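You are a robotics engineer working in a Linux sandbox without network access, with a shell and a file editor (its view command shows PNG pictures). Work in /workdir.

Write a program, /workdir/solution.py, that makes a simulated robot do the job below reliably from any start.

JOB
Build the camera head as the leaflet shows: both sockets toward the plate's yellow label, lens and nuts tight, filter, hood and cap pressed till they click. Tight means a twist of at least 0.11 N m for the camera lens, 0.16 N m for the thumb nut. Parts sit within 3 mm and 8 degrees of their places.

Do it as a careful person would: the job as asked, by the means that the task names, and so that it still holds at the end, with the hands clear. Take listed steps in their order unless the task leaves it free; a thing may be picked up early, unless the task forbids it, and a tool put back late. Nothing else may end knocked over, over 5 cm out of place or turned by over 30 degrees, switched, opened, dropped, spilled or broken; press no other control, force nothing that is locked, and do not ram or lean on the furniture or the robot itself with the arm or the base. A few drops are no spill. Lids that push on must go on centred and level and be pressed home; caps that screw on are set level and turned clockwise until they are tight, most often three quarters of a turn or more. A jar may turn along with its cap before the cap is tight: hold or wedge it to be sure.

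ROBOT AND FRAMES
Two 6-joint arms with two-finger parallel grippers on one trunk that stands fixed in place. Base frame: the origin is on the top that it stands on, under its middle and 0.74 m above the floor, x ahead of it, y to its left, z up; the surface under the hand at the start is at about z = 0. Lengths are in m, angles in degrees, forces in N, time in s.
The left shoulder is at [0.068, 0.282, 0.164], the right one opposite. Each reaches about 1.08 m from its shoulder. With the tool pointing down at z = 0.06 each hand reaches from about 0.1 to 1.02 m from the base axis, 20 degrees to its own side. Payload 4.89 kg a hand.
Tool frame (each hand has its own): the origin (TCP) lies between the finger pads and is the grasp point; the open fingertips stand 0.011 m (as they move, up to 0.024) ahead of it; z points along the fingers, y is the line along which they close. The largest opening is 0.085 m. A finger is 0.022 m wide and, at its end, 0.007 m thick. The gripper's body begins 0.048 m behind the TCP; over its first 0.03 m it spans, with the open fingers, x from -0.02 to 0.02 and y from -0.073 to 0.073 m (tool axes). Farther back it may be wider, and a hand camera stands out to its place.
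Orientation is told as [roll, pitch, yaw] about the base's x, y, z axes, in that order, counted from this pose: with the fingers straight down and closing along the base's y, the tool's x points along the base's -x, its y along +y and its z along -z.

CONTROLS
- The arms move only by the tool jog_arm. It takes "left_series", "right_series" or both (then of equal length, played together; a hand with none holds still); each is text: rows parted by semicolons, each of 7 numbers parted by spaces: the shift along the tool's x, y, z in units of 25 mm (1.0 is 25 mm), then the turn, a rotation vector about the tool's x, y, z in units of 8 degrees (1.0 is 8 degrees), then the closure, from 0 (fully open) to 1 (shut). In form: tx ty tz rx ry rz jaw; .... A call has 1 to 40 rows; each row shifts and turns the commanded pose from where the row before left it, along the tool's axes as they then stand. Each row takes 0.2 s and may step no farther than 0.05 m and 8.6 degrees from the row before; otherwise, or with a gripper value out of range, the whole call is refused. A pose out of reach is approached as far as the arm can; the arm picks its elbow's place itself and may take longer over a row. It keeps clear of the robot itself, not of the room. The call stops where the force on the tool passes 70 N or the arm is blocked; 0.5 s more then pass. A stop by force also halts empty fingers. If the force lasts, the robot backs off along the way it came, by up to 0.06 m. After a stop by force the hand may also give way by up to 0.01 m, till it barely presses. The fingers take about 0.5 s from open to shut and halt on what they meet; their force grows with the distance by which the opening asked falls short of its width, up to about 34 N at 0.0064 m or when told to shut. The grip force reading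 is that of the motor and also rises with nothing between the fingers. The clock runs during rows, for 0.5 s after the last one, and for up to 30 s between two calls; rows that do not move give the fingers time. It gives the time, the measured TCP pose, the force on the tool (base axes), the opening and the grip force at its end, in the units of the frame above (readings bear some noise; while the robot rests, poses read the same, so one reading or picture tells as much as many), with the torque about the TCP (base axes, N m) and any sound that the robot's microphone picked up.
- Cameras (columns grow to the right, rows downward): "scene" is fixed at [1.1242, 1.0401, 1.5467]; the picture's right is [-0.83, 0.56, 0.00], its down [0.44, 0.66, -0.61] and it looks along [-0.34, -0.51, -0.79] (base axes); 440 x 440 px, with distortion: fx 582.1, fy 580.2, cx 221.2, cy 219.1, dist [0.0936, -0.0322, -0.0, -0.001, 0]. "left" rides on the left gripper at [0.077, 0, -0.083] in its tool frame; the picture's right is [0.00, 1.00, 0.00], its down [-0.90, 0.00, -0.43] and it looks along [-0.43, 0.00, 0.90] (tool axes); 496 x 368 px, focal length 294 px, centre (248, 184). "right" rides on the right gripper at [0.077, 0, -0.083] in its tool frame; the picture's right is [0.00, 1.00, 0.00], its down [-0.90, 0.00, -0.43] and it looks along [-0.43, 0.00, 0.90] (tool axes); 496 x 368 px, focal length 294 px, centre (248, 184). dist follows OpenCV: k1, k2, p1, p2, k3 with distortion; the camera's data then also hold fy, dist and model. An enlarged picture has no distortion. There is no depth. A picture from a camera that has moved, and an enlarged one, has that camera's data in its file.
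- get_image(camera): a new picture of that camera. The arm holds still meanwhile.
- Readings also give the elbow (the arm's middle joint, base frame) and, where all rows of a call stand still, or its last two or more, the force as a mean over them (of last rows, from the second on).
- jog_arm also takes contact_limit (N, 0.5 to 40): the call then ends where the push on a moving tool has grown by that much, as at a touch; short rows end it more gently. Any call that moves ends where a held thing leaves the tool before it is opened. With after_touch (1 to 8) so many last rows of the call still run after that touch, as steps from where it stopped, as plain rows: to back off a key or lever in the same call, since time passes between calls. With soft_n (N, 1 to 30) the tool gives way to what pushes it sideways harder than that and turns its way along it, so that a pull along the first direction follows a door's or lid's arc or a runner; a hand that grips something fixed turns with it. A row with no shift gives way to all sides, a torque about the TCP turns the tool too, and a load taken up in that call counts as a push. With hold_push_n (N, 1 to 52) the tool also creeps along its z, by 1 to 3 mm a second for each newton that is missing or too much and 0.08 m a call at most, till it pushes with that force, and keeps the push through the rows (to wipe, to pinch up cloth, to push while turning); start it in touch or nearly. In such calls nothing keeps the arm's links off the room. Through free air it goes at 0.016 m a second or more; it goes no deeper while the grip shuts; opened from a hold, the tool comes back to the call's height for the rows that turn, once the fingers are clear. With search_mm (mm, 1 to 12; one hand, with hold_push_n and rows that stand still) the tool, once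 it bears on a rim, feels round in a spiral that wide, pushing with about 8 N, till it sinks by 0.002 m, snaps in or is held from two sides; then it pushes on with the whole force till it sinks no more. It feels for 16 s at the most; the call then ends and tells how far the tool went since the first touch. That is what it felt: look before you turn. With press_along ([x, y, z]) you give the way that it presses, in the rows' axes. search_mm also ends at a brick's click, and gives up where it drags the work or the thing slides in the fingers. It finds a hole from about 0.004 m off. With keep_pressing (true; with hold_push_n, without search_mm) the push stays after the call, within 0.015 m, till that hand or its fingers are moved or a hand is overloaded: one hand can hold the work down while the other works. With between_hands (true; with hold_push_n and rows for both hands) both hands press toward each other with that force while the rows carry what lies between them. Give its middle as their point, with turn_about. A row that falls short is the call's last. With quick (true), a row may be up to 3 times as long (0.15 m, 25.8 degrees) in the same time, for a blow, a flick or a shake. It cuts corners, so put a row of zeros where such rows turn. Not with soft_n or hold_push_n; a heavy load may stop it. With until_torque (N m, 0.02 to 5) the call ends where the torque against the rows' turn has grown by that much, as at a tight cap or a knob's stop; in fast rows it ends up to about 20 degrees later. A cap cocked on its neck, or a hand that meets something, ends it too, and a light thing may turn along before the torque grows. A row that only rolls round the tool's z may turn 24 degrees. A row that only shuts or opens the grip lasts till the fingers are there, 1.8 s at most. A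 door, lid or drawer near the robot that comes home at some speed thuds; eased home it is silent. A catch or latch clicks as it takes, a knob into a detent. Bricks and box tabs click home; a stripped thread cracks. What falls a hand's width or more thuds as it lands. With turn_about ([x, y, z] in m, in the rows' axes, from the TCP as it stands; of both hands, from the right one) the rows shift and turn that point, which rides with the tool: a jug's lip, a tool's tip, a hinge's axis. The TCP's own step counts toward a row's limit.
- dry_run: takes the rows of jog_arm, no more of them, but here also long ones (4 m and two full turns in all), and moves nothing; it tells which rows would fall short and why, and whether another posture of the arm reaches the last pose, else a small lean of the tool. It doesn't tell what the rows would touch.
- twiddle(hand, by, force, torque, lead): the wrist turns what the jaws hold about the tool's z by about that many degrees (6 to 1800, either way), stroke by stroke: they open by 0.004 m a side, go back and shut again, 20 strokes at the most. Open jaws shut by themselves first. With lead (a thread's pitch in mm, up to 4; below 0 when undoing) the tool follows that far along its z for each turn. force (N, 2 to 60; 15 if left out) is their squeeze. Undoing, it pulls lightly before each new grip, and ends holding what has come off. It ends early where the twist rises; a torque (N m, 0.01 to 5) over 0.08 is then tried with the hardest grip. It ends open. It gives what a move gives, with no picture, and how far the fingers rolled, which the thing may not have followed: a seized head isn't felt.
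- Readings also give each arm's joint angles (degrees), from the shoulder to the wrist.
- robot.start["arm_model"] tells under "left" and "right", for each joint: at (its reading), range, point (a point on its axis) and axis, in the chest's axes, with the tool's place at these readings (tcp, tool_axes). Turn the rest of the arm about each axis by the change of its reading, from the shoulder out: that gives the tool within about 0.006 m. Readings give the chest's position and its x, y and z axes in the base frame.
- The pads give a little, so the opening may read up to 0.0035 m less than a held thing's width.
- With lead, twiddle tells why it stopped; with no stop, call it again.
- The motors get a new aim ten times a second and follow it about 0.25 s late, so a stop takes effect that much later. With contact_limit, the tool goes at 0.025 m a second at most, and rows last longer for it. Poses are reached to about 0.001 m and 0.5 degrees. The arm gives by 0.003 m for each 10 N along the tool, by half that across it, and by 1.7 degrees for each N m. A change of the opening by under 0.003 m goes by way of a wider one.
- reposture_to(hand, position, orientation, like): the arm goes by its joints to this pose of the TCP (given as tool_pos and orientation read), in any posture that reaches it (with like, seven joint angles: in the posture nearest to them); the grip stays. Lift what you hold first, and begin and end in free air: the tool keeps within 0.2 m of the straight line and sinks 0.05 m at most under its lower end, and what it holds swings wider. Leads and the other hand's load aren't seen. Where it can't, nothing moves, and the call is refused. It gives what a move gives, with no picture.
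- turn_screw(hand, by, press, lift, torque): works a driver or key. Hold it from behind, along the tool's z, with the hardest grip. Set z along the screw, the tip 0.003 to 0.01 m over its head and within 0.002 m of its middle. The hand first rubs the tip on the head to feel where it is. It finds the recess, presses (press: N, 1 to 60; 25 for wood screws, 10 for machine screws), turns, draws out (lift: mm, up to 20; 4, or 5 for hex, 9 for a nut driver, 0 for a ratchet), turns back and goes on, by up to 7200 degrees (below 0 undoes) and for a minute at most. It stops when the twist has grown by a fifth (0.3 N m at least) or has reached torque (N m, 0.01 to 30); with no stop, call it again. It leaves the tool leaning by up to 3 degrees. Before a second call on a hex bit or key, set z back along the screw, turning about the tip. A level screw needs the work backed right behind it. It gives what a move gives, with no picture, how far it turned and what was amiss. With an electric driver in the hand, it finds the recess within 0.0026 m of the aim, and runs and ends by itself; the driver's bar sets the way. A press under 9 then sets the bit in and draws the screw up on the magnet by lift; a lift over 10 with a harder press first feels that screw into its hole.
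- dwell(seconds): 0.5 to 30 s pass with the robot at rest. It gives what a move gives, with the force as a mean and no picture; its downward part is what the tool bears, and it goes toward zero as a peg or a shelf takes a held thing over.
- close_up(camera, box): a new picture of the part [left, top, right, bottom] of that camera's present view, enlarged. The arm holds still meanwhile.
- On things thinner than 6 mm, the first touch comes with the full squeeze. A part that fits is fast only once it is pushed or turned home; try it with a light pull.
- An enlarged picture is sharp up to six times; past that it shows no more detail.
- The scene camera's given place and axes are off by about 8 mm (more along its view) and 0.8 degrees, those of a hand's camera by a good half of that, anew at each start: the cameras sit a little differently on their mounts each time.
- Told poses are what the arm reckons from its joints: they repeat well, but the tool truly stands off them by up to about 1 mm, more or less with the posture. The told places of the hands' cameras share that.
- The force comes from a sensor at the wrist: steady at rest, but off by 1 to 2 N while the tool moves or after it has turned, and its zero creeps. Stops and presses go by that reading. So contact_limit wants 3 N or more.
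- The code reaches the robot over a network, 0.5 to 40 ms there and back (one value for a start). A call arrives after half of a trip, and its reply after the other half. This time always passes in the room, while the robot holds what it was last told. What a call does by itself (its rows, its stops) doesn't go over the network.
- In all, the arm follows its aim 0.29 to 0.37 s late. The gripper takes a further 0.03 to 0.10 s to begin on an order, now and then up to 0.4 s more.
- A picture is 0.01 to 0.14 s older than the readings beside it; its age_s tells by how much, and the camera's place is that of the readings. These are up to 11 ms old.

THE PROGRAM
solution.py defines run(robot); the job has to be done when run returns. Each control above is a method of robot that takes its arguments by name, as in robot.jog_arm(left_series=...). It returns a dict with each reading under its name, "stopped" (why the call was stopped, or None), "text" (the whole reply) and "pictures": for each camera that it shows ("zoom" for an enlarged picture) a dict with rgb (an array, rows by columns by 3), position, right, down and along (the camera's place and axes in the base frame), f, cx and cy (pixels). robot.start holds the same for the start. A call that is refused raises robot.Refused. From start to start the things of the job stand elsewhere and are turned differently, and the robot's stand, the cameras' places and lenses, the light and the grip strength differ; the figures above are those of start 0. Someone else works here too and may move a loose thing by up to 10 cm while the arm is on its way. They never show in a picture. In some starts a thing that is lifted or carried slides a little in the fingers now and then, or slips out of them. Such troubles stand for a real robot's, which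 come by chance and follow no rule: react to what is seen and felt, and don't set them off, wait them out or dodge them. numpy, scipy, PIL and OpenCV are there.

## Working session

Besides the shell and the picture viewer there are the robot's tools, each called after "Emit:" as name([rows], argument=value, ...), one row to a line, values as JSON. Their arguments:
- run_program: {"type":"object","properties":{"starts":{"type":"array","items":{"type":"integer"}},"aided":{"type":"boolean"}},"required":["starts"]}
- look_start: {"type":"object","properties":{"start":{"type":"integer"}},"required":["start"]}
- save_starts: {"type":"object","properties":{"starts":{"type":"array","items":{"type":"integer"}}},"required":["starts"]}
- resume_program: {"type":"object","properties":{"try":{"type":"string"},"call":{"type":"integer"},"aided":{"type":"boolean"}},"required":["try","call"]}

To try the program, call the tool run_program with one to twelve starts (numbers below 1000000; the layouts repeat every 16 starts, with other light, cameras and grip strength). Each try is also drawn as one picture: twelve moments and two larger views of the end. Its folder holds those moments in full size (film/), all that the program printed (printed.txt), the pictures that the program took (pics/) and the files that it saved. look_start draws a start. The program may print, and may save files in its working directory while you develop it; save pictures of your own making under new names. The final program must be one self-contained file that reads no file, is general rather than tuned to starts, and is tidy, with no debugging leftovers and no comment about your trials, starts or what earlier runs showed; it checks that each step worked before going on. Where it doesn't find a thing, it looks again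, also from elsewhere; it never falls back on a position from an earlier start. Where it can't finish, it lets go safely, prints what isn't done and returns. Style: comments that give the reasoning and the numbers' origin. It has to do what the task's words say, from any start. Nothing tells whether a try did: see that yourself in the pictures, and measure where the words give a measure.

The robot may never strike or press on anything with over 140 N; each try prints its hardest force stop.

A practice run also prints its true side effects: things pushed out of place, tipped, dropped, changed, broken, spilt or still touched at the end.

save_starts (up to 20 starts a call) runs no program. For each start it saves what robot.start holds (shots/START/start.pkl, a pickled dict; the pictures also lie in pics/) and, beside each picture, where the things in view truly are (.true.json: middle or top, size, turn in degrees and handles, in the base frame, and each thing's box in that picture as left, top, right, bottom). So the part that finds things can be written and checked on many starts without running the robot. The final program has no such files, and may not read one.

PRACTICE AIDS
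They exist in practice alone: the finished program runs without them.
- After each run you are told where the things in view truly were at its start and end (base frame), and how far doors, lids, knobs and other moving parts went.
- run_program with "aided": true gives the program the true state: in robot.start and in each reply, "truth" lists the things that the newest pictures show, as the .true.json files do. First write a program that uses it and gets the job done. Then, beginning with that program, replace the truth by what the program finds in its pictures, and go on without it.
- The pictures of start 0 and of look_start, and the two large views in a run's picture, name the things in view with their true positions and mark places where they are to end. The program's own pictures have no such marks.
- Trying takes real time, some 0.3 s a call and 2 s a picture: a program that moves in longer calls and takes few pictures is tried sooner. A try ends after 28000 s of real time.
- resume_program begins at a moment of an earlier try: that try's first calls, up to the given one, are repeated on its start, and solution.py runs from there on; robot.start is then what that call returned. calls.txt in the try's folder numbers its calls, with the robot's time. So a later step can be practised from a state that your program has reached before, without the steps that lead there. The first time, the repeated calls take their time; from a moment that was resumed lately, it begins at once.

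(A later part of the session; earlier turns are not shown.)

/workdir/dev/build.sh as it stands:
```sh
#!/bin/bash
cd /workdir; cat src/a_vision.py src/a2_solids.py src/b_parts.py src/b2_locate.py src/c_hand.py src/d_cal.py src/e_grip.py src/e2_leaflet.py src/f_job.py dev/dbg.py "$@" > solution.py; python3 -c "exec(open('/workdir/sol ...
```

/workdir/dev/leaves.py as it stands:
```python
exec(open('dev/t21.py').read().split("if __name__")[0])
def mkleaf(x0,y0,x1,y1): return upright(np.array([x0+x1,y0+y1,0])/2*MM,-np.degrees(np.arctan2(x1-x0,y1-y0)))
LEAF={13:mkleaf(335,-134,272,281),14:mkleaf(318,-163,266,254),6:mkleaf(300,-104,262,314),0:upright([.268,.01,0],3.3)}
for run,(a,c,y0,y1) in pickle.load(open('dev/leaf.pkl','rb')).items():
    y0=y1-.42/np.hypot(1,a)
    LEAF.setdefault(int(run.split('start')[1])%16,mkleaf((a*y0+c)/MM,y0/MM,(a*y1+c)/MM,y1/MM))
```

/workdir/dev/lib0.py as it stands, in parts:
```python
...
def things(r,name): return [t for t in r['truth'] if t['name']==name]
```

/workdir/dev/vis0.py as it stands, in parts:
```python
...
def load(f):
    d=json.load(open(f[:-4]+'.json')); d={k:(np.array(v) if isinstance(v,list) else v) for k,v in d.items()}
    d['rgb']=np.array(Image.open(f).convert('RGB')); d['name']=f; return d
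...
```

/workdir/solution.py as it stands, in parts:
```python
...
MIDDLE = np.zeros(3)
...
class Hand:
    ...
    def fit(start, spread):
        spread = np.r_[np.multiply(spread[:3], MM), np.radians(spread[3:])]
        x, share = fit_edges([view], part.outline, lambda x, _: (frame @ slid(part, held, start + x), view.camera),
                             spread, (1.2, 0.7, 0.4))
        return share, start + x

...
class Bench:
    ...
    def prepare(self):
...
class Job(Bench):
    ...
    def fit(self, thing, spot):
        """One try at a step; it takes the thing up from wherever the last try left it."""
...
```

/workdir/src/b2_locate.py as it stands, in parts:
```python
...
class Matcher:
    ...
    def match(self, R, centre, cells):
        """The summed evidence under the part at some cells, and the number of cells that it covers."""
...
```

```bash
cd /workdir && cat dev/t30.py; cat dev/mont.py | head -40; cat runs/045_start609/pics/058_zoom.json; diff <(grep -v '^ *log(' runs/043_start507/solution.py) solution.py | head -150
```

```text
__name__='x'
exec(open('dev/t27.py').read())
import time
SW=int(sys.argv.pop(1)); rng=np.random.default_rng(0); res={'plate':[]}; t0=time.time()
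for run in sys.argv[1:]:
    P=picsof(run);M=mounts(run);side=None
    for l in open(run+'/log.txt'):
        m=re.match(r' +\(\d+ \S+\) (\w)',l)
        if m: side={'l':'left','r':'right'}[m[1]]
        m=re.match(r'\[(\d+) (\S+)\] (plate) <(\[.*?\]) r(\[.*?\])> (\S+)',l)
        if m:
            s=side if m[3]=='plate' else {'left':'right','right':'left'}[side]
            v=view(P[int(m[1])],M[s]);pl=mk(eval(m[4])+eval(m[5]));pl=upright(pl.p*[1,1,0],pl.yaw)
            g=upright(pl.p+np.r_[rng.uniform(-3,3,2),0]*MM,pl.yaw+rng.uniform(-SW+14,SW-14))
            po,sh=settle(v,PLATE,g,4.5,SW)
            e=(np.linalg.norm((po.p-pl.p)[:2])/MM,wrap(po.yaw-pl.yaw),sh,float(m[6]))
            res[m[3]].append(e)
            if e[0]>.6 or abs(e[1])>.6: print(run[-12:],m[1],m[3],np.round(e,2))
for k,v in res.items(): v=np.array(v);print(k,len(v),np.percentile(np.abs(v[:,:2]),[50,90],axis=0).round(2).tolist(),np.percentile(v[:,2],[0,5,25]).round(2))
print(time.time()-t0)
import sys,glob
from PIL import Image, ImageDraw
cols=int(sys.argv[1]); sc=float(sys.argv[2])
fs=sys.argv[3:]
ims=[Image.open(f).convert('RGB') for f in fs]
ims=[i.resize((int(i.width*sc),int(i.height*sc)),Image.LANCZOS) for i in ims]
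w=max(i.width for i in ims);h=max(i.height for i in ims)
W=Image.new('RGB',(w*cols,h*((len(ims)+cols-1)//cols)))
d=ImageDraw.Draw(W)
for k,i in enumerate(ims):
    W.paste(i,((k%cols)*w,(k//cols)*h)); d.text(((k%cols)*w+3,(k//cols)*h+3),fs[k].split('/')[-1][:-4],fill=(255,255,0))
W.save('/workdir/dev/m.png')
0a1,10
> """Builds the camera head on its plate, in the leaflet's order.
> 
> Each part is known by its colours and its outline. The hand cameras are first calibrated on the
> empty plate, since the seats leave less play than the cameras' told places are off. Then, for each
> step, the nearer hand looks at the part, takes it, looks how it lies in the fingers and lowers it by
> touch. Lens and nuts are run down to a torque; filter, hood and cap are pressed until they click. A
> last look proves the step. A part that was moved or has slipped is sought anew and stood up again.
> 
> Poses are in m; the sizes of parts and the gaps round them are in mm; angles are in degrees.
> """
380c390,391
<         return np.min([(self.half - np.abs(p[..., :2] - self.at)).min(-1), p[..., 2] - self.z0, self.z1 - p[..., 2]], axis=0)
---
>         sideways = (self.half - np.abs(p[..., :2] - self.at)).min(-1)
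>         return np.min([sideways, p[..., 2] - self.z0, self.z1 - p[..., 2]], axis=0)
386a398
>         n = int(self.z1 - self.z0) // 2
388c400
<                          + [line((x, y, self.z0), (x, y, self.z1), ANY, int(self.z1 - self.z0) // 2) for x in xs for y in ys])
---
>                          + [line((x, y, self.z0), (x, y, self.z1), ANY, n) for x in xs for y in ys])
397a410
> STUD_TOP = 131
451c464,465
<     [Barrel(14, 131, 3, 0, "grey", at) for at in LUGS] + [Barrel(14, 32, 12, 8, "soot", cup[:2] / MM) for cup in CUPS]
---
>     [Barrel(14, STUD_TOP, 3, 0, "grey", at) for at in LUGS]
>     + [Barrel(14, 32, 12, 8, "soot", cup[:2] / MM) for cup in CUPS]
489c503
<     stand=8, width=16, tips=62, entry=131, seat=14, reversible=True)
---
>     stand=8, width=16, tips=62, entry=STUD_TOP, seat=14, reversible=True)
495,496c509,510
<     [Barrel(0, 17, 53, 33, "soot"), Barrel(17, 18.3, 49.9, 35.7, "-dark"), Block(0, 17.4, (10.5, 11.75), "soot", (62.8, 0))]
<     + [Barrel(0, 18, 9.5, 4.6, "soot", at) for at in LUGS],
---
>     [Barrel(0, 17, 53, 33, "soot"), Barrel(17, 18.3, 49.9, 35.7, "-dark"),
>      Block(0, 17.4, (10.5, 11.75), "soot", (62.8, 0))] + [Barrel(0, 18, 9.5, 4.6, "soot", at) for at in LUGS],
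498c512
<     width=21, tips=11, entry=131, seat=97)
---
>     width=21, tips=11, entry=STUD_TOP, seat=97)
506c520
<     width=21, tips=1.5, entry=131, seat=115)
---
>     width=21, tips=1.5, entry=STUD_TOP, seat=115)
511c525
<     width=25, tips=2.5, entry=131, seat=124, torque=0.16)
---
>     width=25, tips=2.5, entry=STUD_TOP, seat=124, torque=0.16)
531,534c545,554
< def settle(view, part, guess, half=3.0):
<     """Fits an upright part within `half` mm of a guess, at the guess's height: (pose, share of its outline)."""
<     poses = [guess.shifted([x * MM, y * MM, 0]) for x, y in grid(*[span(-half, half, 0.75)] * 2)]
<     guess = poses[scan(view, part.outline, poses, 0.5).argmax()]
---
> def settle(view, part, guess, half=3.0, swing=0):
>     """Fits an upright part within `half` mm and `swing` degrees of a guess: (pose, share of its outline)."""
>     def centred(pose):
>         poses = [pose.shifted([x * MM, y * MM, 0]) for x, y in grid(*[span(-half, half, 0.75)] * 2)]
>         return poses[scan(view, part.outline, poses, 0.5).argmax()]
> 
>     guess = centred(guess)
>     if swing:
>         turned = [guess @ upright(MIDDLE, yaw) for yaw in span(-swing, swing, 1)]
>         guess = centred(turned[scan(view, part.outline, turned, 0.7).argmax()])
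682c702
<         colour, area = np.sum([np.hstack(m.match(middle.R, middle.p, m.cells(middle.p[None]))) for m in matchers], axis=0)
---
>         colour, area = sum(np.hstack(m.match(middle.R, middle.p, m.cells(middle.p[None]))) for m in matchers)
869c889,890
<         degrees = np.hypot(roll, np.degrees(np.linalg.norm(tip))) + 0.25 * min(abs(roll), np.degrees(np.linalg.norm(tip)))
---
>         angles = abs(roll), np.degrees(np.linalg.norm(tip))
>         degrees = np.hypot(*angles) + 0.25 * min(angles)
900c921,922
<         path, jaws = [self.aim.shifted(self.offset), *goals], [self.jaw] + [self.jaw if jaw is None else jaw] * len(goals)
---
>         path = [self.aim.shifted(self.offset), *goals]
>         jaws = [self.jaw] + [self.jaw if jaw is None else jaw] * len(goals)
1159c1181,1182
<     x, y, z = np.moveaxis(leaflet.inv()(hand.shoulder + np.array([arm @ spin(hand.sign * a) for a in passed])), 2, 0) / MM
---
>     swept = hand.shoulder + np.array([arm @ spin(hand.sign * a) for a in passed])
>     x, y, z = np.moveaxis(leaflet.inv()(swept), 2, 0) / MM
1258,1259c1281,1282
<             level = (max(131, self.load.part.entry) + 20) * MM - min((points @ pose.R[2]).min() for pose in (here, goal))
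<             level = max(level, 0.17)
---
>             hangs = -min((points @ pose.R[2]).min() for pose in (here, goal))
>             level = max((max(STUD_TOP, self.load.part.entry) + 20) * MM + hangs, 0.17)
1308,1309c1331,1332
<             self.rack = ([(*place, 3.5, 0, 32) for place in tubes]
<                          + [(*(tubes[0] + t * (tubes[-1] - tubes[0])), 20, 0, TUBE.stand) for t in span(-0.1, 1.1, 0.1)])
---
>             bar = [tubes[0] + t * (tubes[-1] - tubes[0]) for t in span(-0.1, 1.1, 0.1)]
>             self.rack = [(*place, 3.5, 0, 32) for place in tubes] + [(*place, 20, 0, TUBE.stand) for place in bar]
1361c1384,1385
<             pose, share = settle(hand.look_at(PLATE, plate, 10), PLATE, plate, 4.5)
---
>             # The plate lies loose, so it turns along a little when a thread comes tight.
>             pose, share = settle(hand.look_at(PLATE, plate, 10), PLATE, plate, half=4.5, swing=45)
1480c1504,1505
<             gap = np.minimum(near, self.gaps(hand, goal.shifted(0.05 * (back if back is not UP else MIDDLE)), opening, solid))
---
>             coming = goal if back is UP else goal.shifted(0.05 * back)
>             gap = np.minimum(near, self.gaps(hand, coming, opening, solid))
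1485c1510
<         """Takes a thing that lies askew or is hard to get at, and sets it on the open mat, as near upright as may be."""
---
>         """Takes a thing that lies askew or is hard to get at, and sets it on the open mat, nearer to upright."""
1573c1598,1599
<         bare = np.maximum(view.sample("mat", around), (np.abs(uv - view.centre) < view.centre).all(-1) & ~view.inside(uv))
---
>         masked = (np.abs(uv - view.centre) < view.centre).all(-1) & ~view.inside(uv)
>         bare = np.maximum(view.sample("mat", around), masked)
1578a1605
>         centred = Pose(-rest(part.middle) * [1, 1, 0]) @ rest @ grip
1580c1607
<             poses = [upright(spot, yaw) @ Pose(-rest(part.middle) * [1, 1, 0]) @ rest @ grip for yaw in range(0, 360, 15)]
---
>             poses = [upright(spot, yaw) @ centred for yaw in range(0, 360, 15)]
1641c1668,1669
<                 ease += max(self.ease(hand, seat @ grip, part, self.posts_round(spot)) for seat in self.seats(part, spot))
---
>                 around = self.posts_round(spot)
>                 ease += max(self.ease(hand, seat @ grip, part, around) for seat in self.seats(part, spot))
1688c1716
<         self.travel(hand, over(max(131, part.entry) + 20))
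---
>         self.travel(hand, over(max(STUD_TOP, part.entry) + 20))
1743a1772
>         torque = 1.33 * part.torque       # a third more than asked allows for the sensor
1745,1746c1774
<             # A third more than asked allows for the sensor.
<             stopped = hand.call("twiddle", hand=hand.side, by=1200, force=20, torque=1.33 * part.torque, lead=PITCH)["stopped"]
---
>             stopped = hand.call("twiddle", hand=hand.side, by=1200, force=20, torque=torque, lead=PITCH)["stopped"]
1780c1808,1809
<         pose, share = fit_pose([view], part.outline, guess, (0.4, 0.4, 2, 0.3, 0.3, 2 if part.marks else 0.01), (1, 0.5, 0.4))
---
>         spread = (0.4, 0.4, 2, 0.3, 0.3, 2 if part.marks else 0.01)
>         pose, share = fit_pose([view], part.outline, guess, spread, (1, 0.5, 0.4))
1790c1819,1820
<         if thing.pose is None and thing.seen is not None and np.linalg.norm((thing.seen - self.plate.pose(spot))[:2]) < 0.06:
---
>         lost = thing.pose is None and thing.seen is not None
>         if lost and np.linalg.norm((thing.seen - self.plate.pose(spot))[:2]) < 0.06:      # it may be on its seat
1855,1879d1884cat: runs/045_start609/pics/058_zoom.json: No such file or directory
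```

```bash
cd /workdir && cat dev/t27.py | head -40; ls runs/045_start609/pics/*.png | sed -n 20,60p | xargs -n1 basename | tr '\n' ' '; sed -n 1,56p runs/045_start609/calls.txt | awk '{printf "%s:%s ",$1,$4}'
```

```text
exec(open('dev/leaves.py').read())
from PIL import Image
def picsof(run):
    pics=sorted(f for f in glob.glob(run+'/pics/*.png') if not os.path.basename(f).startswith('000'))
    pics.sort(key=lambda f:int(os.path.basename(f).split('_')[0]))
    idx=[int(c[0]) for c in (l.split() for l in open(run+'/calls.txt')) if c[-1] in('close_up','get_image')]
    return dict(zip(idx,pics))
if __name__=='__main__':
  ims=[]
  for run in ('runs/030_start411','runs/030_start414'):
    P=picsof(run);M=mounts(run);side=None;k=0
    for l in open(run+'/log.txt'):
        m=re.match(r' +\(\d+ \S+\) (\w)',l)
        if m: side={'l':'left','r':'right'}[m[1]]
        m=re.match(r'\[(\d+) (\S+)\] plate <(\[.*?\]) r(\[.*?\])>',l)
        if m and 270<float(m[2])<700:
            v=view(P[int(m[1])],M[side]);pl=mk(eval(m[3])+eval(m[4]));seat=pl@upright(UP*.098)
            poses=[seat.shifted(z*MM*UP) for z in span(-3,8,.5)];g=poses[scan(v,FILTER.outline,poses,.5).argmax()]
            po,sh=fit_pose([v],FILTER.outline,g,(1,1,2,3,3,.01),(1,.5,.4))
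            print(run[-3:],m[2],side,((po.p-seat.p)/MM).round(1),round(po.tilt,1),round(sh,2))
            u,w=v.pixels(po.p).astype(int)
            if k<5 and sh>.3: ims.append(cv2.resize(np.clip(v.image,0,255).astype(np.uint8)[max(0,w-110):w+110,max(0,u-110):u+110],(250,250)));k+=1
  while len(ims)<10: ims.append(ims[-1]*0)
  Image.fromarray(np.vstack([np.hstack(ims[:5]),np.hstack(ims[5:])])).save('dev/m.png')
043_zoom.png 044_zoom.png 045_zoom.png 046_zoom.png 047_zoom.png 048_zoom.png 049_zoom.png 050_zoom.png 051_zoom.png 052_zoom.png 053_zoom.png 054_zoom.png 055_zoom.png 059_left.png 060_zoom.png 061_zoom.png 062_zoom.png 064_zoom.png 065_zoom.png 066_zoom.png 070_zoom.png 072_zoom.png 077_zoom.png 080_zoom.png 082_zoom.png 086_zoom.png 088_zoom.png 091_zoom.png 094_zoom.png 096_zoom.png 098_zoom.png 101_zoom.png 105_zoom.png 107_zoom.png 111_zoom.png 113_zoom.png 116_zoom.png 118_zoom.png 122_zoom.png 124_zoom.png 127_zoom.png 1:jog_arm 2:jog_arm 3:get_image 4:jog_arm 5:get_image 6:close_up 7:jog_arm 8:jog_arm 9:close_up 10:jog_arm 11:close_up 12:jog_arm 13:close_up 14:jog_arm 15:close_up 16:jog_arm 17:jog_arm 18:jog_arm 19:close_up 20:jog_arm 21:close_up 22:jog_arm 23:close_up 24:jog_arm 25:close_up 26:jog_arm 27:jog_arm 28:get_image 29:jog_arm 30:get_image 31:close_up 32:close_up 33:close_up 34:close_up 35:close_up 36:close_up 37:close_up 38:close_up 39:close_up 40:close_up 41:close_up 42:close_up 43:close_up 44:close_up 45:close_up 46:close_up 47:jog_arm 48:jog_arm 49:get_image 50:close_up 51:close_up 52:close_up 53:close_up 54:close_up 55:close_up 56:jog_arm 
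```

```bash
cd /workdir && cp solution.py dev/final_045.py && cat > dev/x21.py <<'EOF'

def run(robot):
    job = Job(robot)
    job.prepare()
    try:
        job.fit(job.things[0], MIDDLE)
    except Setback as s:
        print("setback", s)
EOF
dev/build.sh dev/x21.py; python3 - <<'EOF'
import glob,os
for s in (609,610,613):
    run=f'runs/045_start{s}'
    pics=sorted(f for f in glob.glob(run+'/pics/*.png') if not os.path.basename(f).startswith('000'))
    idx=[int(c[0]) for c in (l.split() for l in open(run+'/calls.txt')) if c[-1] in('close_up','get_image')]
    print(s,[(i,os.path.basename(p)[:-4]) for i,p in zip(idx,pics) if 53<i<80])
EOF
```

```text
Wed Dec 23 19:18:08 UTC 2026
609 [(54, '065_zoom'), (55, '066_zoom'), (58, '070_zoom'), (60, '072_zoom'), (64, '077_zoom'), (66, '080_zoom'), (68, '082_zoom'), (71, '086_zoom'), (73, '088_zoom'), (76, '091_zoom'), (78, '094_zoom')]
610 [(54, '065_zoom'), (57, '069_zoom'), (59, '071_zoom'), (63, '076_zoom'), (65, '079_zoom'), (67, '081_zoom'), (70, '085_zoom'), (72, '087_zoom'), (74, '089_zoom'), (76, '091_zoom'), (78, '094_zoom')]
613 [(55, '067_zoom'), (57, '069_zoom'), (61, '074_zoom'), (63, '077_zoom'), (65, '079_zoom'), (68, '082_zoom'), (70, '085_zoom'), (73, '088_zoom'), (75, '090_zoom'), (78, '094_zoom')]
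```

Emit:
run_program(starts=[609,610,613])

```text
start 609: the program ran to its end; ended at 139 s after 104 calls; force stops 0; side effects: ch camera is still touched; picture: runs/046_start609/film.png
truly, at the start (base frame, m): head plate middle [0.504, 0.11, 0.065], turned 92.0 degrees; inspection camera middle [0.594, -0.012, 0.024], turned 90.0 degrees; line laser middle [0.635, 0.127, 0.023], turned 55.0 degrees; line laser middle [0.584, 0.285, 0.023], turned 95.0 degrees; spacer tube middle [0.4, -0.225, 0.05], turned 90.0 degrees; spacer tube middle [0.4, -0.17, 0.05], turned 90.0 degrees; spacer tube middle [0.4, -0.115, 0.05], turned 90.0 degrees; ring light middle [0.422, 0.318, 0.009], turned 92.0 degrees; diffuser ring middle [0.447, 0.487, 0.005], turned 86.0 degrees; camera lens middle [0.522, -0.061, 0.023], turned 65.0 degrees; lens filter middle [0.536, -0.217, 0.008], turned 81.0 degrees; lens hood middle [0.66, -0.086, 0.016], turned 87.0 degrees; lens cap middle [0.541, -0.132, 0.006], turned 91.0 degrees; thumb nut middle [0.539, 0.234, 0.007], turned 69.0 degrees; thumb nut middle [0.621, 0.326, 0.007], turned 60.0 degrees; thumb nut middle [0.62, 0.401, 0.007], turned 91.0 degrees
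truly, at the end (base frame, m): head plate middle [0.504, 0.11, 0.065], turned 92.0 degrees; inspection camera middle [0.504, 0.104, 0.044], turned 2.0 degrees; line laser middle [0.635, 0.127, 0.023], turned 55.0 degrees; line laser middle [0.584, 0.285, 0.023], turned 95.0 degrees; spacer tube middle [0.4, -0.225, 0.05], turned 90.0 degrees; spacer tube middle [0.4, -0.17, 0.05], turned 90.0 degrees; spacer tube middle [0.4, -0.115, 0.05], turned 90.0 degrees; ring light middle [0.422, 0.318, 0.009], turned 92.0 degrees; diffuser ring middle [0.447, 0.487, 0.005], turned 86.0 degrees; camera lens middle [0.522, -0.061, 0.023], turned 65.0 degrees; lens filter middle [0.536, -0.217, 0.008], turned 81.0 degrees; lens hood middle [0.66, -0.086, 0.016], turned 87.0 degrees; lens cap middle [0.541, -0.132, 0.006], turned 91.0 degrees; thumb nut middle [0.539, 0.234, 0.007], turned 69.0 degrees; thumb nut middle [0.621, 0.326, 0.007], turned 60.0 degrees; thumb nut middle [0.62, 0.401, 0.007], turned 91.0 degrees
setback the camera lies askew in the fingers

start 610: the program ran to its end; ended at 121 s after 75 calls; force stops 0; side effects: none; picture: runs/046_start610/film.png
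truly, at the start (base frame, m): head plate middle [0.45, 0.118, 0.065], turned 81.0 degrees; inspection camera middle [0.624, -0.006, 0.024], turned 105.0 degrees; line laser middle [0.592, 0.223, 0.023], turned 103.0 degrees; line laser middle [0.605, 0.182, 0.023], turned 95.0 degrees; spacer tube middle [0.4, -0.225, 0.05], turned 90.0 degrees; spacer tube middle [0.4, -0.17, 0.05], turned 90.0 degrees; spacer tube middle [0.4, -0.115, 0.05], turned 90.0 degrees; ring light middle [0.439, 0.318, 0.009], turned 92.0 degrees; diffuser ring middle [0.364, 0.49, 0.005], turned 114.0 degrees; camera lens middle [0.503, -0.07, 0.023], turned 121.0 degrees; lens filter middle [0.479, -0.276, 0.008], turned 102.0 degrees; lens hood middle [0.577, -0.185, 0.016], turned 77.0 degrees; lens cap middle [0.577, -0.084, 0.006], turned 89.0 degrees; thumb nut middle [0.657, 0.366, 0.007], turned 100.0 degrees; thumb nut middle [0.548, 0.39, 0.007], turned 110.0 degrees; thumb nut middle [0.534, 0.521, 0.007], turned 80.0 degrees
truly, at the end (base frame, m): head plate middle [0.45, 0.118, 0.065], turned 81.0 degrees; inspection camera middle [0.456, 0.117, 0.038], turned 81.0 degrees; line laser middle [0.592, 0.223, 0.023], turned 103.0 degrees; line laser middle [0.605, 0.182, 0.023], turned 95.0 degrees; spacer tube middle [0.4, -0.225, 0.05], turned 90.0 degrees; spacer tube middle [0.4, -0.17, 0.05], turned 90.0 degrees; spacer tube middle [0.4, -0.115, 0.05], turned 90.0 degrees; ring light middle [0.439, 0.318, 0.009], turned 92.0 degrees; diffuser ring middle [0.364, 0.49, 0.005], turned 114.0 degrees; camera lens middle [0.503, -0.07, 0.023], turned 121.0 degrees; lens filter middle [0.479, -0.276, 0.008], turned 102.0 degrees; lens hood middle [0.577, -0.185, 0.016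], turned 77.0 degrees; lens cap middle [0.577, -0.084, 0.006], turned 89.0 degrees; thumb nut middle [0.657, 0.366, 0.007], turned 100.0 degrees; thumb nut middle [0.548, 0.39, 0.007], turned 110.0 degrees; thumb nut middle [0.534, 0.521, 0.007], turned 80.0 degrees

start 613: the program ran to its end; ended at 135 s after 106 calls; force stops 0; side effects: ch camera is still touched; picture: runs/046_start613/film.png
truly, at the start (base frame, m): head plate middle [0.49, 0.08, 0.065], turned 103.0 degrees; inspection camera middle [0.498, -0.097, 0.024], turned 101.0 degrees; line laser middle [0.618, 0.172, 0.023], turned 84.0 degrees; line laser middle [0.619, 0.209, 0.023], turned 123.0 degrees; spacer tube middle [0.4, -0.225, 0.05], turned 90.0 degrees; spacer tube middle [0.4, -0.17, 0.05], turned 90.0 degrees; spacer tube middle [0.4, -0.115, 0.05], turned 90.0 degrees; ring light middle [0.422, 0.266, 0.009], turned 95.0 degrees; diffuser ring middle [0.356, 0.488, 0.005], turned 56.0 degrees; camera lens middle [0.49, -0.161, 0.023], turned 83.0 degrees; lens filter middle [0.495, -0.233, 0.008], turned 57.0 degrees; lens hood middle [0.63, -0.187, 0.016], turned 93.0 degrees; lens cap middle [0.633, -0.034, 0.006], turned 80.0 degrees; thumb nut middle [0.598, 0.316, 0.007], turned 59.0 degrees; thumb nut middle [0.523, 0.463, 0.007], turned 100.0 degrees; thumb nut middle [0.648, 0.396, 0.007], turned 77.0 degrees
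truly, at the end (base frame, m): head plate middle [0.489, 0.08, 0.065], turned 103.0 degrees; inspection camera middle [0.498, 0.08, 0.058], turned 103.0 degrees; line laser middle [0.618, 0.172, 0.023], turned 84.0 degrees; line laser middle [0.619, 0.209, 0.023], turned 123.0 degrees; spacer tube middle [0.4, -0.225, 0.05], turned 90.0 degrees; ring light middle [0.422, 0.266, 0.009], turned 95.0 degrees; diffuser ring middle [0.356, 0.488, 0.005], turned 56.0 degrees; camera lens middle [0.49, -0.161, 0.023], turned 83.0 degrees; lens filter middle [0.495, -0.233, 0.008], turned 57.0 degrees; lens hood middle [0.63, -0.187, 0.016], turned 93.0 degrees; lens cap middle [0.633, -0.034, 0.006], turned 80.0 degrees; thumb nut middle [0.598, 0.316, 0.007], turned 59.0 degrees; thumb nut middle [0.523, 0.463, 0.007], turned 100.0 degrees; thumb nut middle [0.648, 0.396, 0.007], turned 77.0 degrees; leaflet middle [0.191, 0.121, 0.133], turned 82.0 degrees
setback the camera does not go onto its seat
```

```bash
cd /workdir && for s in 609 613 610; do echo == $s; grep -n "^\[" runs/046_start$s/log.txt | grep -v spot | cut -c1-200 | head -24; grep -A9 " insert " runs/046_start$s/log.txt | cut -c1-200| tail -6;  done; python3 dev/mont.py 4 0.7 runs/045_start609/pics/{072,077,082,086}_zoom.png runs/045_start610/pics/{071,076,081,085}_zoom.png runs/045_start613/pics/{069,074,079,082}_zoom.png
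```

```text
== 609
3:[3 9.4] leaflet <[306.8, 29.9, 0.0] r[0.0, 0.0, -0.3]> 0.75
5:[6 15.4] find plate <[504.4, 114.0, 0.0] r[0.0, -0.0, 1.8]> 0.73
11:[15 31.7] calibrate right <[-2.6, -0.4, 2.8] r[-0.0, -0.0, 0.0]> <[503.5, 110.0, 0.1] r[-0.0, 0.0, 1.6]> 0.96
18:[25 54.0] calibrate left <[4.7, 0.3, 5.8] r[0.3, 0.0, 0.1]> <[502.6, 108.8, -0.1] r[-0.0, 0.0, 1.8]> 0.96
21:[28 62.6] leaflet <[307.6, 33.8, 0.0] r[0.0, 0.0, -0.3]> 0.75
48:[57 91.5] plate <[503.5, 110.2, -0.0] r[0.0, -0.0, 1.6]> 0.90
49:[57 91.5] fetch camera <[586.4, -13.1, -0.0] r[-0.0, 0.0, 90.0]> yaw 90.00 merit -3.41 clear 19.89
51:[59 94.3] sight <[585.9, -12.1, -0.0] r[-0.0, 0.0, 89.8]> 0.91
55:[63 99.4] gripped <[585.2, -12.3, 0.0] r[0.0, -0.0, 90.0]> 0.78
56:[63 99.4] insert camera <[503.5, 110.2, 14.0] r[0.0, 0.0, 1.6]> yaw 1.06 merit -3.91 clear 6.32
58:[65 103.9] watch <[502.6, 108.7, -0.0] r[0.0, 0.0, 1.9]> 0.73
60:[67 105.8] hold camera same 0.67 [0.05, -0.09, 0.02, 0.04, -0.12, -0.0] moved 0.67 [-0.28, -0.11, 0.22, 0.17, -0.48, -0.01]
63:[69 109.2] lower 19.99
64:[70 109.2] hold camera same 0.35 [0.03, 0.05, -0.06, -0.01, -0.07, 0.07] moved 0.37 [0.67, 0.14, -0.62, -0.0, 0.14, 0.1]
66:[72 110.7] hold camera same 0.69 [-0.04, -0.06, 0.06, 0.03, 0.03, 0.03] moved 0.69 [-0.04, -0.07, 0.06, 0.07, 0.05, 0.05]
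69:[74 113.7] lower 20.07
70:[75 113.7] hold camera same 0.35 [0.03, 0.04, -0.06, 0.01, -0.02, 0.04] moved 0.35 [0.29, 0.04, -0.28, 0.12, 0.0, 0.06]
72:[77 115.1] hold camera same 0.69 [0.0, -0.05, 0.04, 0.03, 0.0, -0.0] moved 0.67 [-0.05, -0.06, 0.08, 0.07, -0.04, -0.02]
75:[79 118.2] lower 19.94
76:[80 118.2] hold camera same 0.38 [0.04, 0.02, -0.05, 0.02, -0.01, 0.03] moved 0.42 [0.89, 0.06, -0.69, 0.16, 0.46, 0.1]
78:[81 119.6] lowered 19.96
79:[82 119.6] hold camera same 0.40 [0.04, -0.01, -0.03, 0.03, 0.01, 0.02] moved 0.43 [0.93, 0.02, -0.68, 0.16, 0.58, 0.06]
81:[83 121.1] lowered 19.99
82:[84 121.1] hold camera same 0.38 [0.04, 0.04, -0.05, 0.01, -0.05, 0.05] moved 0.39 [1.01, 0.09, -0.79, 0.1, 0.57, 0.02]
[67 105.8] hold camera same 0.67 [0.05, -0.09, 0.02, 0.04, -0.12, -0.0] moved 0.67 [-0.28, -0.11, 0.22, 0.17, -0.48, -0.01]
    (68 107.5) r jog p=[502.5, 109.7, 70.9] o=[-0.1, -0.1, 0.9] F=[-1.6, 0.8, -2.9] w=44.0  
    (69 109.2) r jog{'contact_limit': 5.0} p=[502.8, 109.9, 63.5] o=[-0.2, -0.1, 0.9] F=[0.3, -0.2, 1.3] w=44.0 stopped in row 6 (right hand): the force on the tool changed by as much as was asked; th
[69 109.2] lower 19.99
[70 109.2] hold camera same 0.35 [0.03, 0.05, -0.06, -0.01, -0.07, 0.07] moved 0.37 [0.67, 0.14, -0.62, -0.0, 0.14, 0.1]
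    (71 110.7) r jog p=[502.5, 109.6, 76.9] o=[-0.1, -0.1, 0.9] F=[0.4, 0.1, -2.0] w=44.0  
== 613
3:[3 8.5] leaflet <[285.7, 103.8, 0.0] r[0.0, 0.0, -8.0]> 0.75
5:[6 14.5] find plate <[492.0, 80.2, -0.0] r[-0.0, -0.0, 13.0]> 0.71
11:[15 30.5] calibrate right <[-5.3, -0.5, -1.6] r[0.1, 0.2, -0.0]> <[491.6, 79.8, 0.1] r[-0.0, -0.0, 12.6]> 0.95
18:[25 52.6] calibrate left <[0.8, -1.6, -2.4] r[0.2, 0.4, -0.1]> <[491.5, 80.1, -0.1] r[-0.1, 0.1, 12.4]> 0.96
21:[28 61.1] leaflet <[287.4, 106.5, 0.0] r[0.0, 0.0, -7.9]> 0.75
48:[57 89.9] plate <[491.8, 79.3, -0.1] r[-0.0, -0.0, 12.7]> 0.89
49:[57 89.9] fetch camera <[491.8, -99.8, -0.0] r[-0.0, 0.0, 10.9]> yaw 100.89 merit -14.18 clear 13.78
51:[59 93.0] sight <[492.5, -99.0, -0.1] r[-0.0, -0.0, 11.3]> 0.91
55:[63 98.7] gripped <[492.7, -98.7, -0.1] r[-0.0, -0.0, 10.9]> 0.75
56:[63 98.7] insert camera <[491.8, 79.3, 14.0] r[0.0, 0.0, 12.7]> yaw 103.13 merit -13.58 clear -0.73
58:[65 102.0] watch <[489.3, 79.9, -0.0] r[-0.0, -0.0, 12.3]> 0.65
60:[67 103.9] hold camera same 0.76 [0.06, 0.03, 0.2, 0.05, 0.05, -0.0] moved 0.75 [0.01, 0.01, 0.24, 0.15, 0.05, -0.02]
63:[69 106.7] lower 26.97
64:[70 106.7] hold camera same 0.76 [0.01, 0.01, 0.01, 0.02, 0.01, -0.0] moved 0.77 [0.15, -0.01, -0.08, 0.06, 0.17, -0.01]
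66:[72 108.0] hold camera same 0.75 [-0.04, -0.01, 0.04, 0.02, 0.02, -0.03] moved 0.76 [-0.14, -0.01, 0.11, 0.04, -0.05, -0.07]
69:[74 110.5] lower 26.22
70:[75 110.5] hold camera same 0.73 [0.0, 0.0, -0.0, 0.02, 0.0, -0.0] moved 0.74 [0.15, -0.03, -0.1, 0.08, 0.14, -0.01]
72:[77 111.7] hold camera same 0.74 [-0.01, 0.01, 0.01, -0.01, 0.0, -0.02] moved 0.74 [-0.03, 0.01, 0.02, -0.02, -0.0, -0.04]
75:[79 114.3] lower 24.88
76:[80 114.3] hold camera same 0.74 [0.01, -0.01, -0.01, 0.02, -0.01, -0.03] moved 0.75 [0.18, -0.03, -0.13, 0.07, 0.17, -0.05]
78:[82 115.5] hold camera same 0.72 [-0.02, -0.0, 0.02, 0.02, -0.02, -0.0] moved 0.72 [-0.1, -0.01, 0.07, 0.07, -0.11, -0.01]
81:[84 118.2] lower 25.58
82:[85 118.2] hold camera same 0.75 [0.02, -0.01, -0.02, -0.01, 0.01, -0.04] moved 0.77 [0.14, -0.02, -0.09, -0.01, 0.14, -0.08]
84:[87 119.5] hold camera same 0.76 [-0.0, -0.01, 0.0, 0.02, 0.01, -0.02] moved 0.76 [0.09, -0.02, -0.06, 0.05, 0.1, -0.05]
[67 103.9] hold camera same 0.76 [0.06, 0.03, 0.2, 0.05, 0.05, -0.0] moved 0.75 [0.01, 0.01, 0.24, 0.15, 0.05, -0.02]
    (68 105.7) r jog p=[492.7, 78.1, 72.9] o=[0.6, -0.2, 103.0] F=[3.1, 0.5, 1.3] w=44.0  
    (69 106.7) r jog{'contact_limit': 5.0} p=[492.6, 78.5, 71.7] o=[0.7, -0.3, 103.1] F=[1.0, 0.6, -1.8] w=44.0 stopped in row 3 (right hand): the force on the tool changed by as much as was asked; th
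[69 106.7] lower 26.97
[70 106.7] hold camera same 0.76 [0.01, 0.01, 0.01, 0.02, 0.01, -0.0] moved 0.77 [0.15, -0.01, -0.08, 0.06, 0.17, -0.01]
    (71 108.0) r jog p=[491.7, 78.3, 79.1] o=[0.3, 0.1, 103.1] F=[0.1, 0.3, -2.5] w=44.0  
== 610
3:[3 9.3] leaflet <[316.4, 115.4, 0.0] r[0.0, 0.0, -4.4]> 0.90
5:[6 15.3] find plate <[454.0, 121.8, -0.0] r[0.0, -0.0, -9.0]> 0.78
11:[15 32.0] calibrate right <[-5.0, -2.5, -4.6] r[0.5, -0.2, 0.1]> <[449.2, 117.8, -0.0] r[0.0, 0.1, -9.4]> 0.96
18:[25 54.2] calibrate left <[1.8, 5.1, 6.3] r[0.6, 0.5, 0.1]> <[449.6, 117.4, -0.1] r[-0.1, 0.1, -9.4]> 0.96
21:[28 62.7] leaflet <[325.6, 119.9, 0.0] r[0.0, 0.0, -4.2]> 0.75
48:[57 92.5] plate <[449.2, 117.4, -0.0] r[-0.0, -0.0, -9.3]> 0.86
49:[57 92.5] fetch camera <[615.6, -8.9, -0.0] r[-0.0, 0.0, 15.8]> yaw 15.78 merit -3.64 clear 27.80
51:[59 96.1] sight <[616.8, -8.9, 0.0] r[0.0, 0.0, 15.1]> 0.86
55:[63 102.5] gripped <[617.4, -8.8, 0.0] r[0.0, 0.0, 14.8]> 0.72
56:[63 102.5] insert camera <[449.2, 117.4, 14.0] r[0.0, 0.0, -9.3]> yaw -8.94 merit -2.52 clear 7.40
58:[65 106.3] watch <[446.9, 117.5, 0.0] r[-0.0, -0.0, -9.4]> 0.55
60:[67 108.3] hold camera same 0.74 [-0.14, 0.0, -0.11, -0.03, -0.06, -0.03] moved 0.73 [-0.25, 0.02, -0.05, -0.11, -0.21, -0.04]
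63:[69 112.2] lower 14.12
65:[70 113.2] lowered 13.92
69:[74 120.6] plate <[449.1, 117.2, -0.0] r[-0.0, -0.0, -9.3]> 0.87
70:[75 120.6] sitting camera [-0.15, 0.1, -0.65] 0.33 0.93
[67 108.3] hold camera same 0.74 [-0.14, 0.0, -0.11, -0.03, -0.06, -0.03] moved 0.73 [-0.25, 0.02, -0.05, -0.11, -0.21, -0.04]
    (68 110.1) r jog p=[449.0, 117.2, 71.8] o=[0.0, -0.3, -8.9] F=[0.9, 0.5, -2.1] w=44.1  
    (69 112.2) r jog{'contact_limit': 5.0} p=[448.7, 117.9, 58.4] o=[0.0, -0.2, -8.9] F=[-0.2, 0.1, -1.4] w=44.1  
[69 112.2] lower 14.12
    (70 113.2) r jog{'contact_limit': 7.0} p=[448.8, 117.9, 58.2] o=[0.1, -0.1, -8.9] F=[-0.1, -1.1, 4.1] w=44.1  
[70 113.2] lowered 13.92
```

View /workdir/dev/m.png

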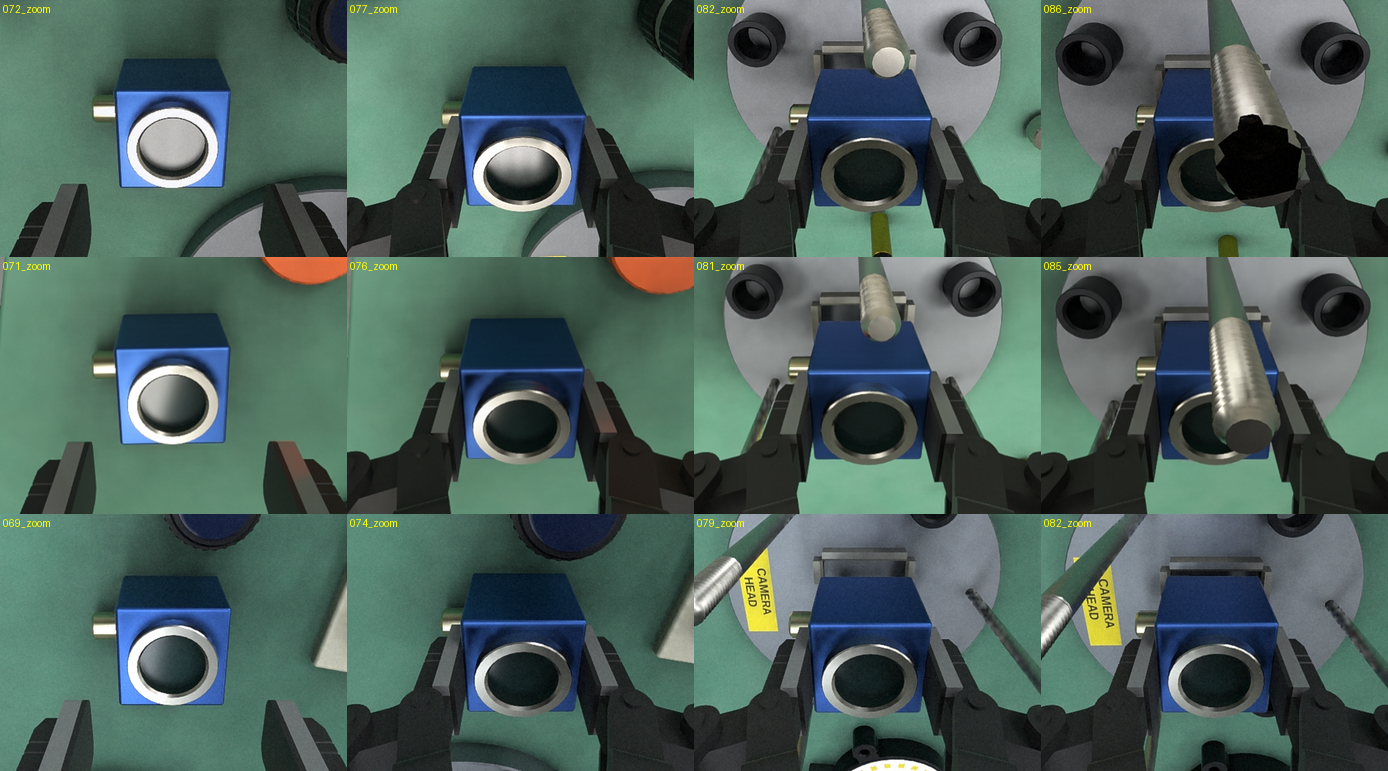

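```bash
cd /workdir && cat dev/leaves.py | head -40; python3 - <<'EOF'
import glob,re,collections,numpy as np
d=collections.defaultdict(list)
for f in sorted(glob.glob('runs/0[234]*/log.txt')):
    if int(f[5:8])<25: continue
    for l in open(f):
        m=re.match(r'\[.*?\] (fetch|insert) (.*?) <.*merit (\S+) clear (\S+)',l)
        if m: d[m[1],m[2]].append(float(m[4]))
for k,v in sorted(d.items()): print(k,len(v),np.percentile(v,[0,5,25,50,100]).round(1))
EOF
ls shots | wc -l
```

```text
exec(open('dev/t21.py').read().split("if __name__")[0])
def mkleaf(x0,y0,x1,y1): return upright(np.array([x0+x1,y0+y1,0])/2*MM,-np.degrees(np.arctan2(x1-x0,y1-y0)))
LEAF={13:mkleaf(335,-134,272,281),14:mkleaf(318,-163,266,254),6:mkleaf(300,-104,262,314),0:upright([.268,.01,0],3.3)}
for run,(a,c,y0,y1) in pickle.load(open('dev/leaf.pkl','rb')).items():
    y0=y1-.42/np.hypot(1,a)
    LEAF.setdefault(int(run.split('start')[1])%16,mkleaf((a*y0+c)/MM,y0/MM,(a*y1+c)/MM,y1/MM))
('fetch', 'camera') 47 [  2.4   6.5   8.7  19.9 108.1]
('fetch', 'cap') 23 [34.6 37.6 52.  66.6 96.6]
('fetch', 'diffuser') 26 [ 12.   16.1  29.   53.9 105.2]
('fetch', 'filter') 29 [11.3 12.8 17.9 23.2 76.6]
('fetch', 'hood') 25 [13.9 26.  41.7 48.9 99.2]
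('fetch', 'laser') 55 [ 13.3  14.3  24.6  30.9 111.2]
('fetch', 'lens') 28 [ 10.8  12.3  15.9  22.4 132.2]
('fetch', 'nut') 76 [  7.   18.2  44.8  65.8 212.7]
('fetch', 'ring light') 27 [24.4 24.8 34.5 47.2 89.6]
('fetch', 'spacer') 77 [ 12.6  20.3  25.   31.1 113. ]
('insert', 'camera') 41 [-1.6 -1.   6.8  7.1  7.9]
('insert', 'cap') 23 [11.  11.2 11.5 11.6 12.6]
('insert', 'diffuser') 25 [32.7 33.2 33.7 33.8 34. ]
('insert', 'filter') 28 [11.4 11.4 11.7 12.1 14. ]
('insert', 'hood') 24 [11.3 11.3 11.5 11.9 13. ]
('insert', 'laser') 55 [7.  8.1 8.4 8.8 9.7]
('insert', 'lens') 23 [ 0.5  1.   1.4  2.7 12.1]
('insert', 'nut') 74 [2.7 3.1 3.5 3.8 4.9]
('insert', 'ring light') 27 [32.7 32.8 33.1 33.3 33.6]
('insert', 'spacer') 77 [11.6 13.4 14.1 16.4 20.6]
16
```

```bash
cd /workdir && sed -n '1,/if __name__/p' dev/t21.py | cut -c1-220; cat dev/layouts.py | head -20; ls shots/0 shots/0/pics; python3 -c "
import json;d=json.load(open('shots/0/pics/000_scene.true.json'));print(str(d)[:700])"; grep -h "spot camera" runs/043_*/log.txt
```

```text
src=open('dev/t4.py').read().split("from multiprocessing")[0]
exec(src)
b=Job(NS(start=st))
def poses(run):
    for l in open(run+'/log.txt'):
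        m=re.match(r' +\((\d+) (\S+)\) (\w) \w+.*? p=(\[.*?\]) o=(\[.*?\])',l)
        if m: yield int(m[1]),float(m[2]),b.left if m[3]=='l' else b.right,Pose(np.array(eval(m[4]))*MM,Rotation.from_euler('xyz',eval(m[5]),degrees=True).as_matrix()@FINGERS_DOWN)
if __name__=='__main__':
import json,pickle,collections
import numpy as np
allp=collections.defaultdict(list)
for s in range(16):
    th={}
    for c in ['scene','left','right']:
        for t in json.load(open(f'shots/{s}/pics/000_{c}.true.json'))['things']:
            th[(t['name'],tuple(t['centre']))]=t
    st=pickle.load(open(f'shots/{s}/start.pkl','rb'))
    print('== start',s,len(th),st['left_tool_pos'],st['right_tool_pos'],st['chest position'], st['pictures']['scene']['position'],st['pictures']['scene']['f'],st['pictures']['left']['f'],st['pictures']['right']['f'])
    print('   '+' | '.join(f"{t['name'].split()[-1]} {t['centre'][0]:.3f},{t['centre'][1]:.3f} y{t['yaw']:.0f}" for k,t in sorted(th.items())))
    for k,t in th.items(): allp[t['name']].append(t['centre']+[t['yaw']]+t['size'])
for k,v in allp.items():
    v=np.array(v);print(k,len(v),v.min(0),v.max(0))
shots/0:
pics
start.pkl

shots/0/pics:
000_left.json
000_left.png
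000_left.true.json
000_right.json
000_right.png
000_right.true.json
000_scene.json
000_scene.png
000_scene.true.json
{'time_s': 0.0, 'things': [{'name': 'head plate', 'centre': [0.511, 0.132, 0.065], 'size': [0.16, 0.16, 0.131], 'yaw': 91.0, 'tilt': 0, 'foot_top_z': [0.0, 0.131], 'box': [199, 210, 248, 264]}, {'name': 'inspection camera', 'centre': [0.42, -0.025, 0.024], 'size': [0.044, 0.058, 0.048], 'yaw': 128.0, 'tilt': 0, 'foot_top_z': [0.0, 0.048], 'box': [212, 186, 228, 207]}, {'name': 'line laser', 'centre': [0.624, 0.244, 0.023], 'size': [0.015, 0.015, 0.046], 'yaw': 63.0, 'tilt': 0, 'foot_top_z': [0.0, 0.046], 'box': [211, 276, 216, 287]}, {'name': 'line laser', 'centre': [0.562, 0.301, 0.023], 'size': [0.015, 0.015, 0.046], 'yaw': 67.0, 'tilt': 0, 'foot_top_z': [0.0, 0.046], 'box': [238, 279, 243
[31 68.2] spot camera 0.94 <[470.5, -83.3, -0.0] r[-0.0, -0.0, 18.6]> 0.97
[31 67.5] spot camera 0.93 <[499.6, -77.2, -0.0] r[-0.0, 0.0, 39.9]> 0.86
[35 78.7] spot camera 0.88 <[596.4, 13.5, -0.0] r[-0.0, 0.0, 42.2]> 0.86
[31 68.3] spot camera 0.76 <[476.2, -44.3, 0.0] r[0.0, -0.0, 9.1]> 0.88
```

```bash
cd /workdir && export OMP_NUM_THREADS=1 OPENBLAS_NUM_THREADS=1 && sed -n '1,/from multiprocessing/p' dev/t4.py | cut -c1-250; grep -n "def mounts" -A8 dev/*.py | head -14; grep -n "^def view" -A6 dev/*.py | head -10
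```

```text
exec(open('dev/drops.py').read().split("if __name__")[0])
exec(open('src/d_cal.py').read()+open('src/f_job.py').read())
import pickle
from types import SimpleNamespace as NS
cv2.setNumThreads(1)
D=drops()
st=pickle.load(open(sorted(glob.glob('shots/*/start.pkl'))[0],'rb'))
class Stop(Exception): pass
def bench(d):
    b=Job(NS(start=st)); M=mounts(d['run'])
    idx,pics=picmap(d['run'])
    for t in d['ev']['T']:
        if t['name'] not in NM or t.get('tilt',0)>3 or (t['name']==d['c']['name'] and np.linalg.norm(np.subtract(t['centre'],d['c']['centre']))<.011): continue
        po=foot(t);p=NM[t['name']]
        if p is PLATE: b.plate.pose=po; continue
        po.p[2]=t['centre'][2]-p.height/2*MM
        [x for x in b.things if x.part is p and x.pose is None][0].pose=po
    b.rack=[(400,y,3.5,0,32) for y in(-225,-170,-115)]+[(400,y,20,0,8) for y in range(-236,-103,11)]
    return b,M
def case(i):
    d=D[i];b,M=bench(d);part=d['part'];c=np.array(d['c']['centre'])
    if b.plate.pose is None: return f"{i} noplate"
    w=view(d['ev']['wide'],M[d['ev']['side']]);b.spot_leaflet(w)
    b.left.overview=b.right.overview=w
    S=suspects(b.mask(view(d['ev']['wide'],M[d['ev']['side']]),b.known()),part,np.array(d['ev']['at']))
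    e=[round(np.linalg.norm((s-c)[:2])/MM) for s in S]
    s=f"{i} {part.name[:4]} {d['c'].get('tilt',0)} susp {e}"
    if len(sys.argv)>1 and sys.argv[1]=='s': return s if not e or e[0]>25 else None
    g=mat_balance(load(d['ev']['wide'])['rgb'])
    po,q=locate([b.mask(view(f,M[d['side']],g),b.known()) for f in d['files']],part,c*[1,1,0]+.015*UP)
    s+=f" got {po.tilt:.0f} q {q:.2f} err {np.linalg.norm(po(part.middle)-c)/MM:.0f}"
    def stop(*a,**k): raise Stop
    b.travel=stop;t=time.time()
    try: b.regrip(Thing(part),po)
    except Stop: a=LOG[-1]; s+=f" plan {a[2]:.0f} lean {a[5]:.0f} {a[6]:.0f} -> {a[9]:.0f} at {a[11].round()[:2]}"
    except Setback as x: s+=" NOPLAN"
    return s+f" t {time.time()-t:.1f}"
from multiprocessing import Pool
dev/off.py:8:def mounts(run):
dev/off.py-9-    M={}
dev/off.py-10-    for l in open(run+'/log.txt'):
dev/off.py-11-        m=re.search(r'calibrate (\w+) <(\[.*?\]) r(\[.*?\])>',l)
dev/off.py-12-        if m: M[m[1]]=mk(eval(m[2])+eval(m[3]))
dev/off.py-13-    return M
dev/off.py-14-def foot(t):
dev/off.py-15-    p=NM[t['name']];y=t['yaw']-90;c=np.array([*t['centre'][:2],p.stand*MM])
dev/off.py-16-    if p is CAMERA: c-=7*MM*heading(y)
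dev/geo7.py:4:def views(name,minscale=2.5):
dev/geo7.py-5-    out=[]
dev/geo7.py-6-    for f in sorted(glob.glob('runs/00[4567]_start14/pics/*zoom.png')):
dev/geo7.py-7-        d=json.load(open(f[:-4]+'.json'))
dev/geo7.py-8-        if d['position'][2]>1: continue
dev/geo7.py-9-        p=load(f)
dev/geo7.py-10-        M=MR if POS[name][1]<0.1 else ML
--
dev/lib0.py:51:def view(arm,T,R,d,off=0.):
dev/lib0.py-52-    # put T at distance d on the ray that lies `off` degrees above the camera's axis
```

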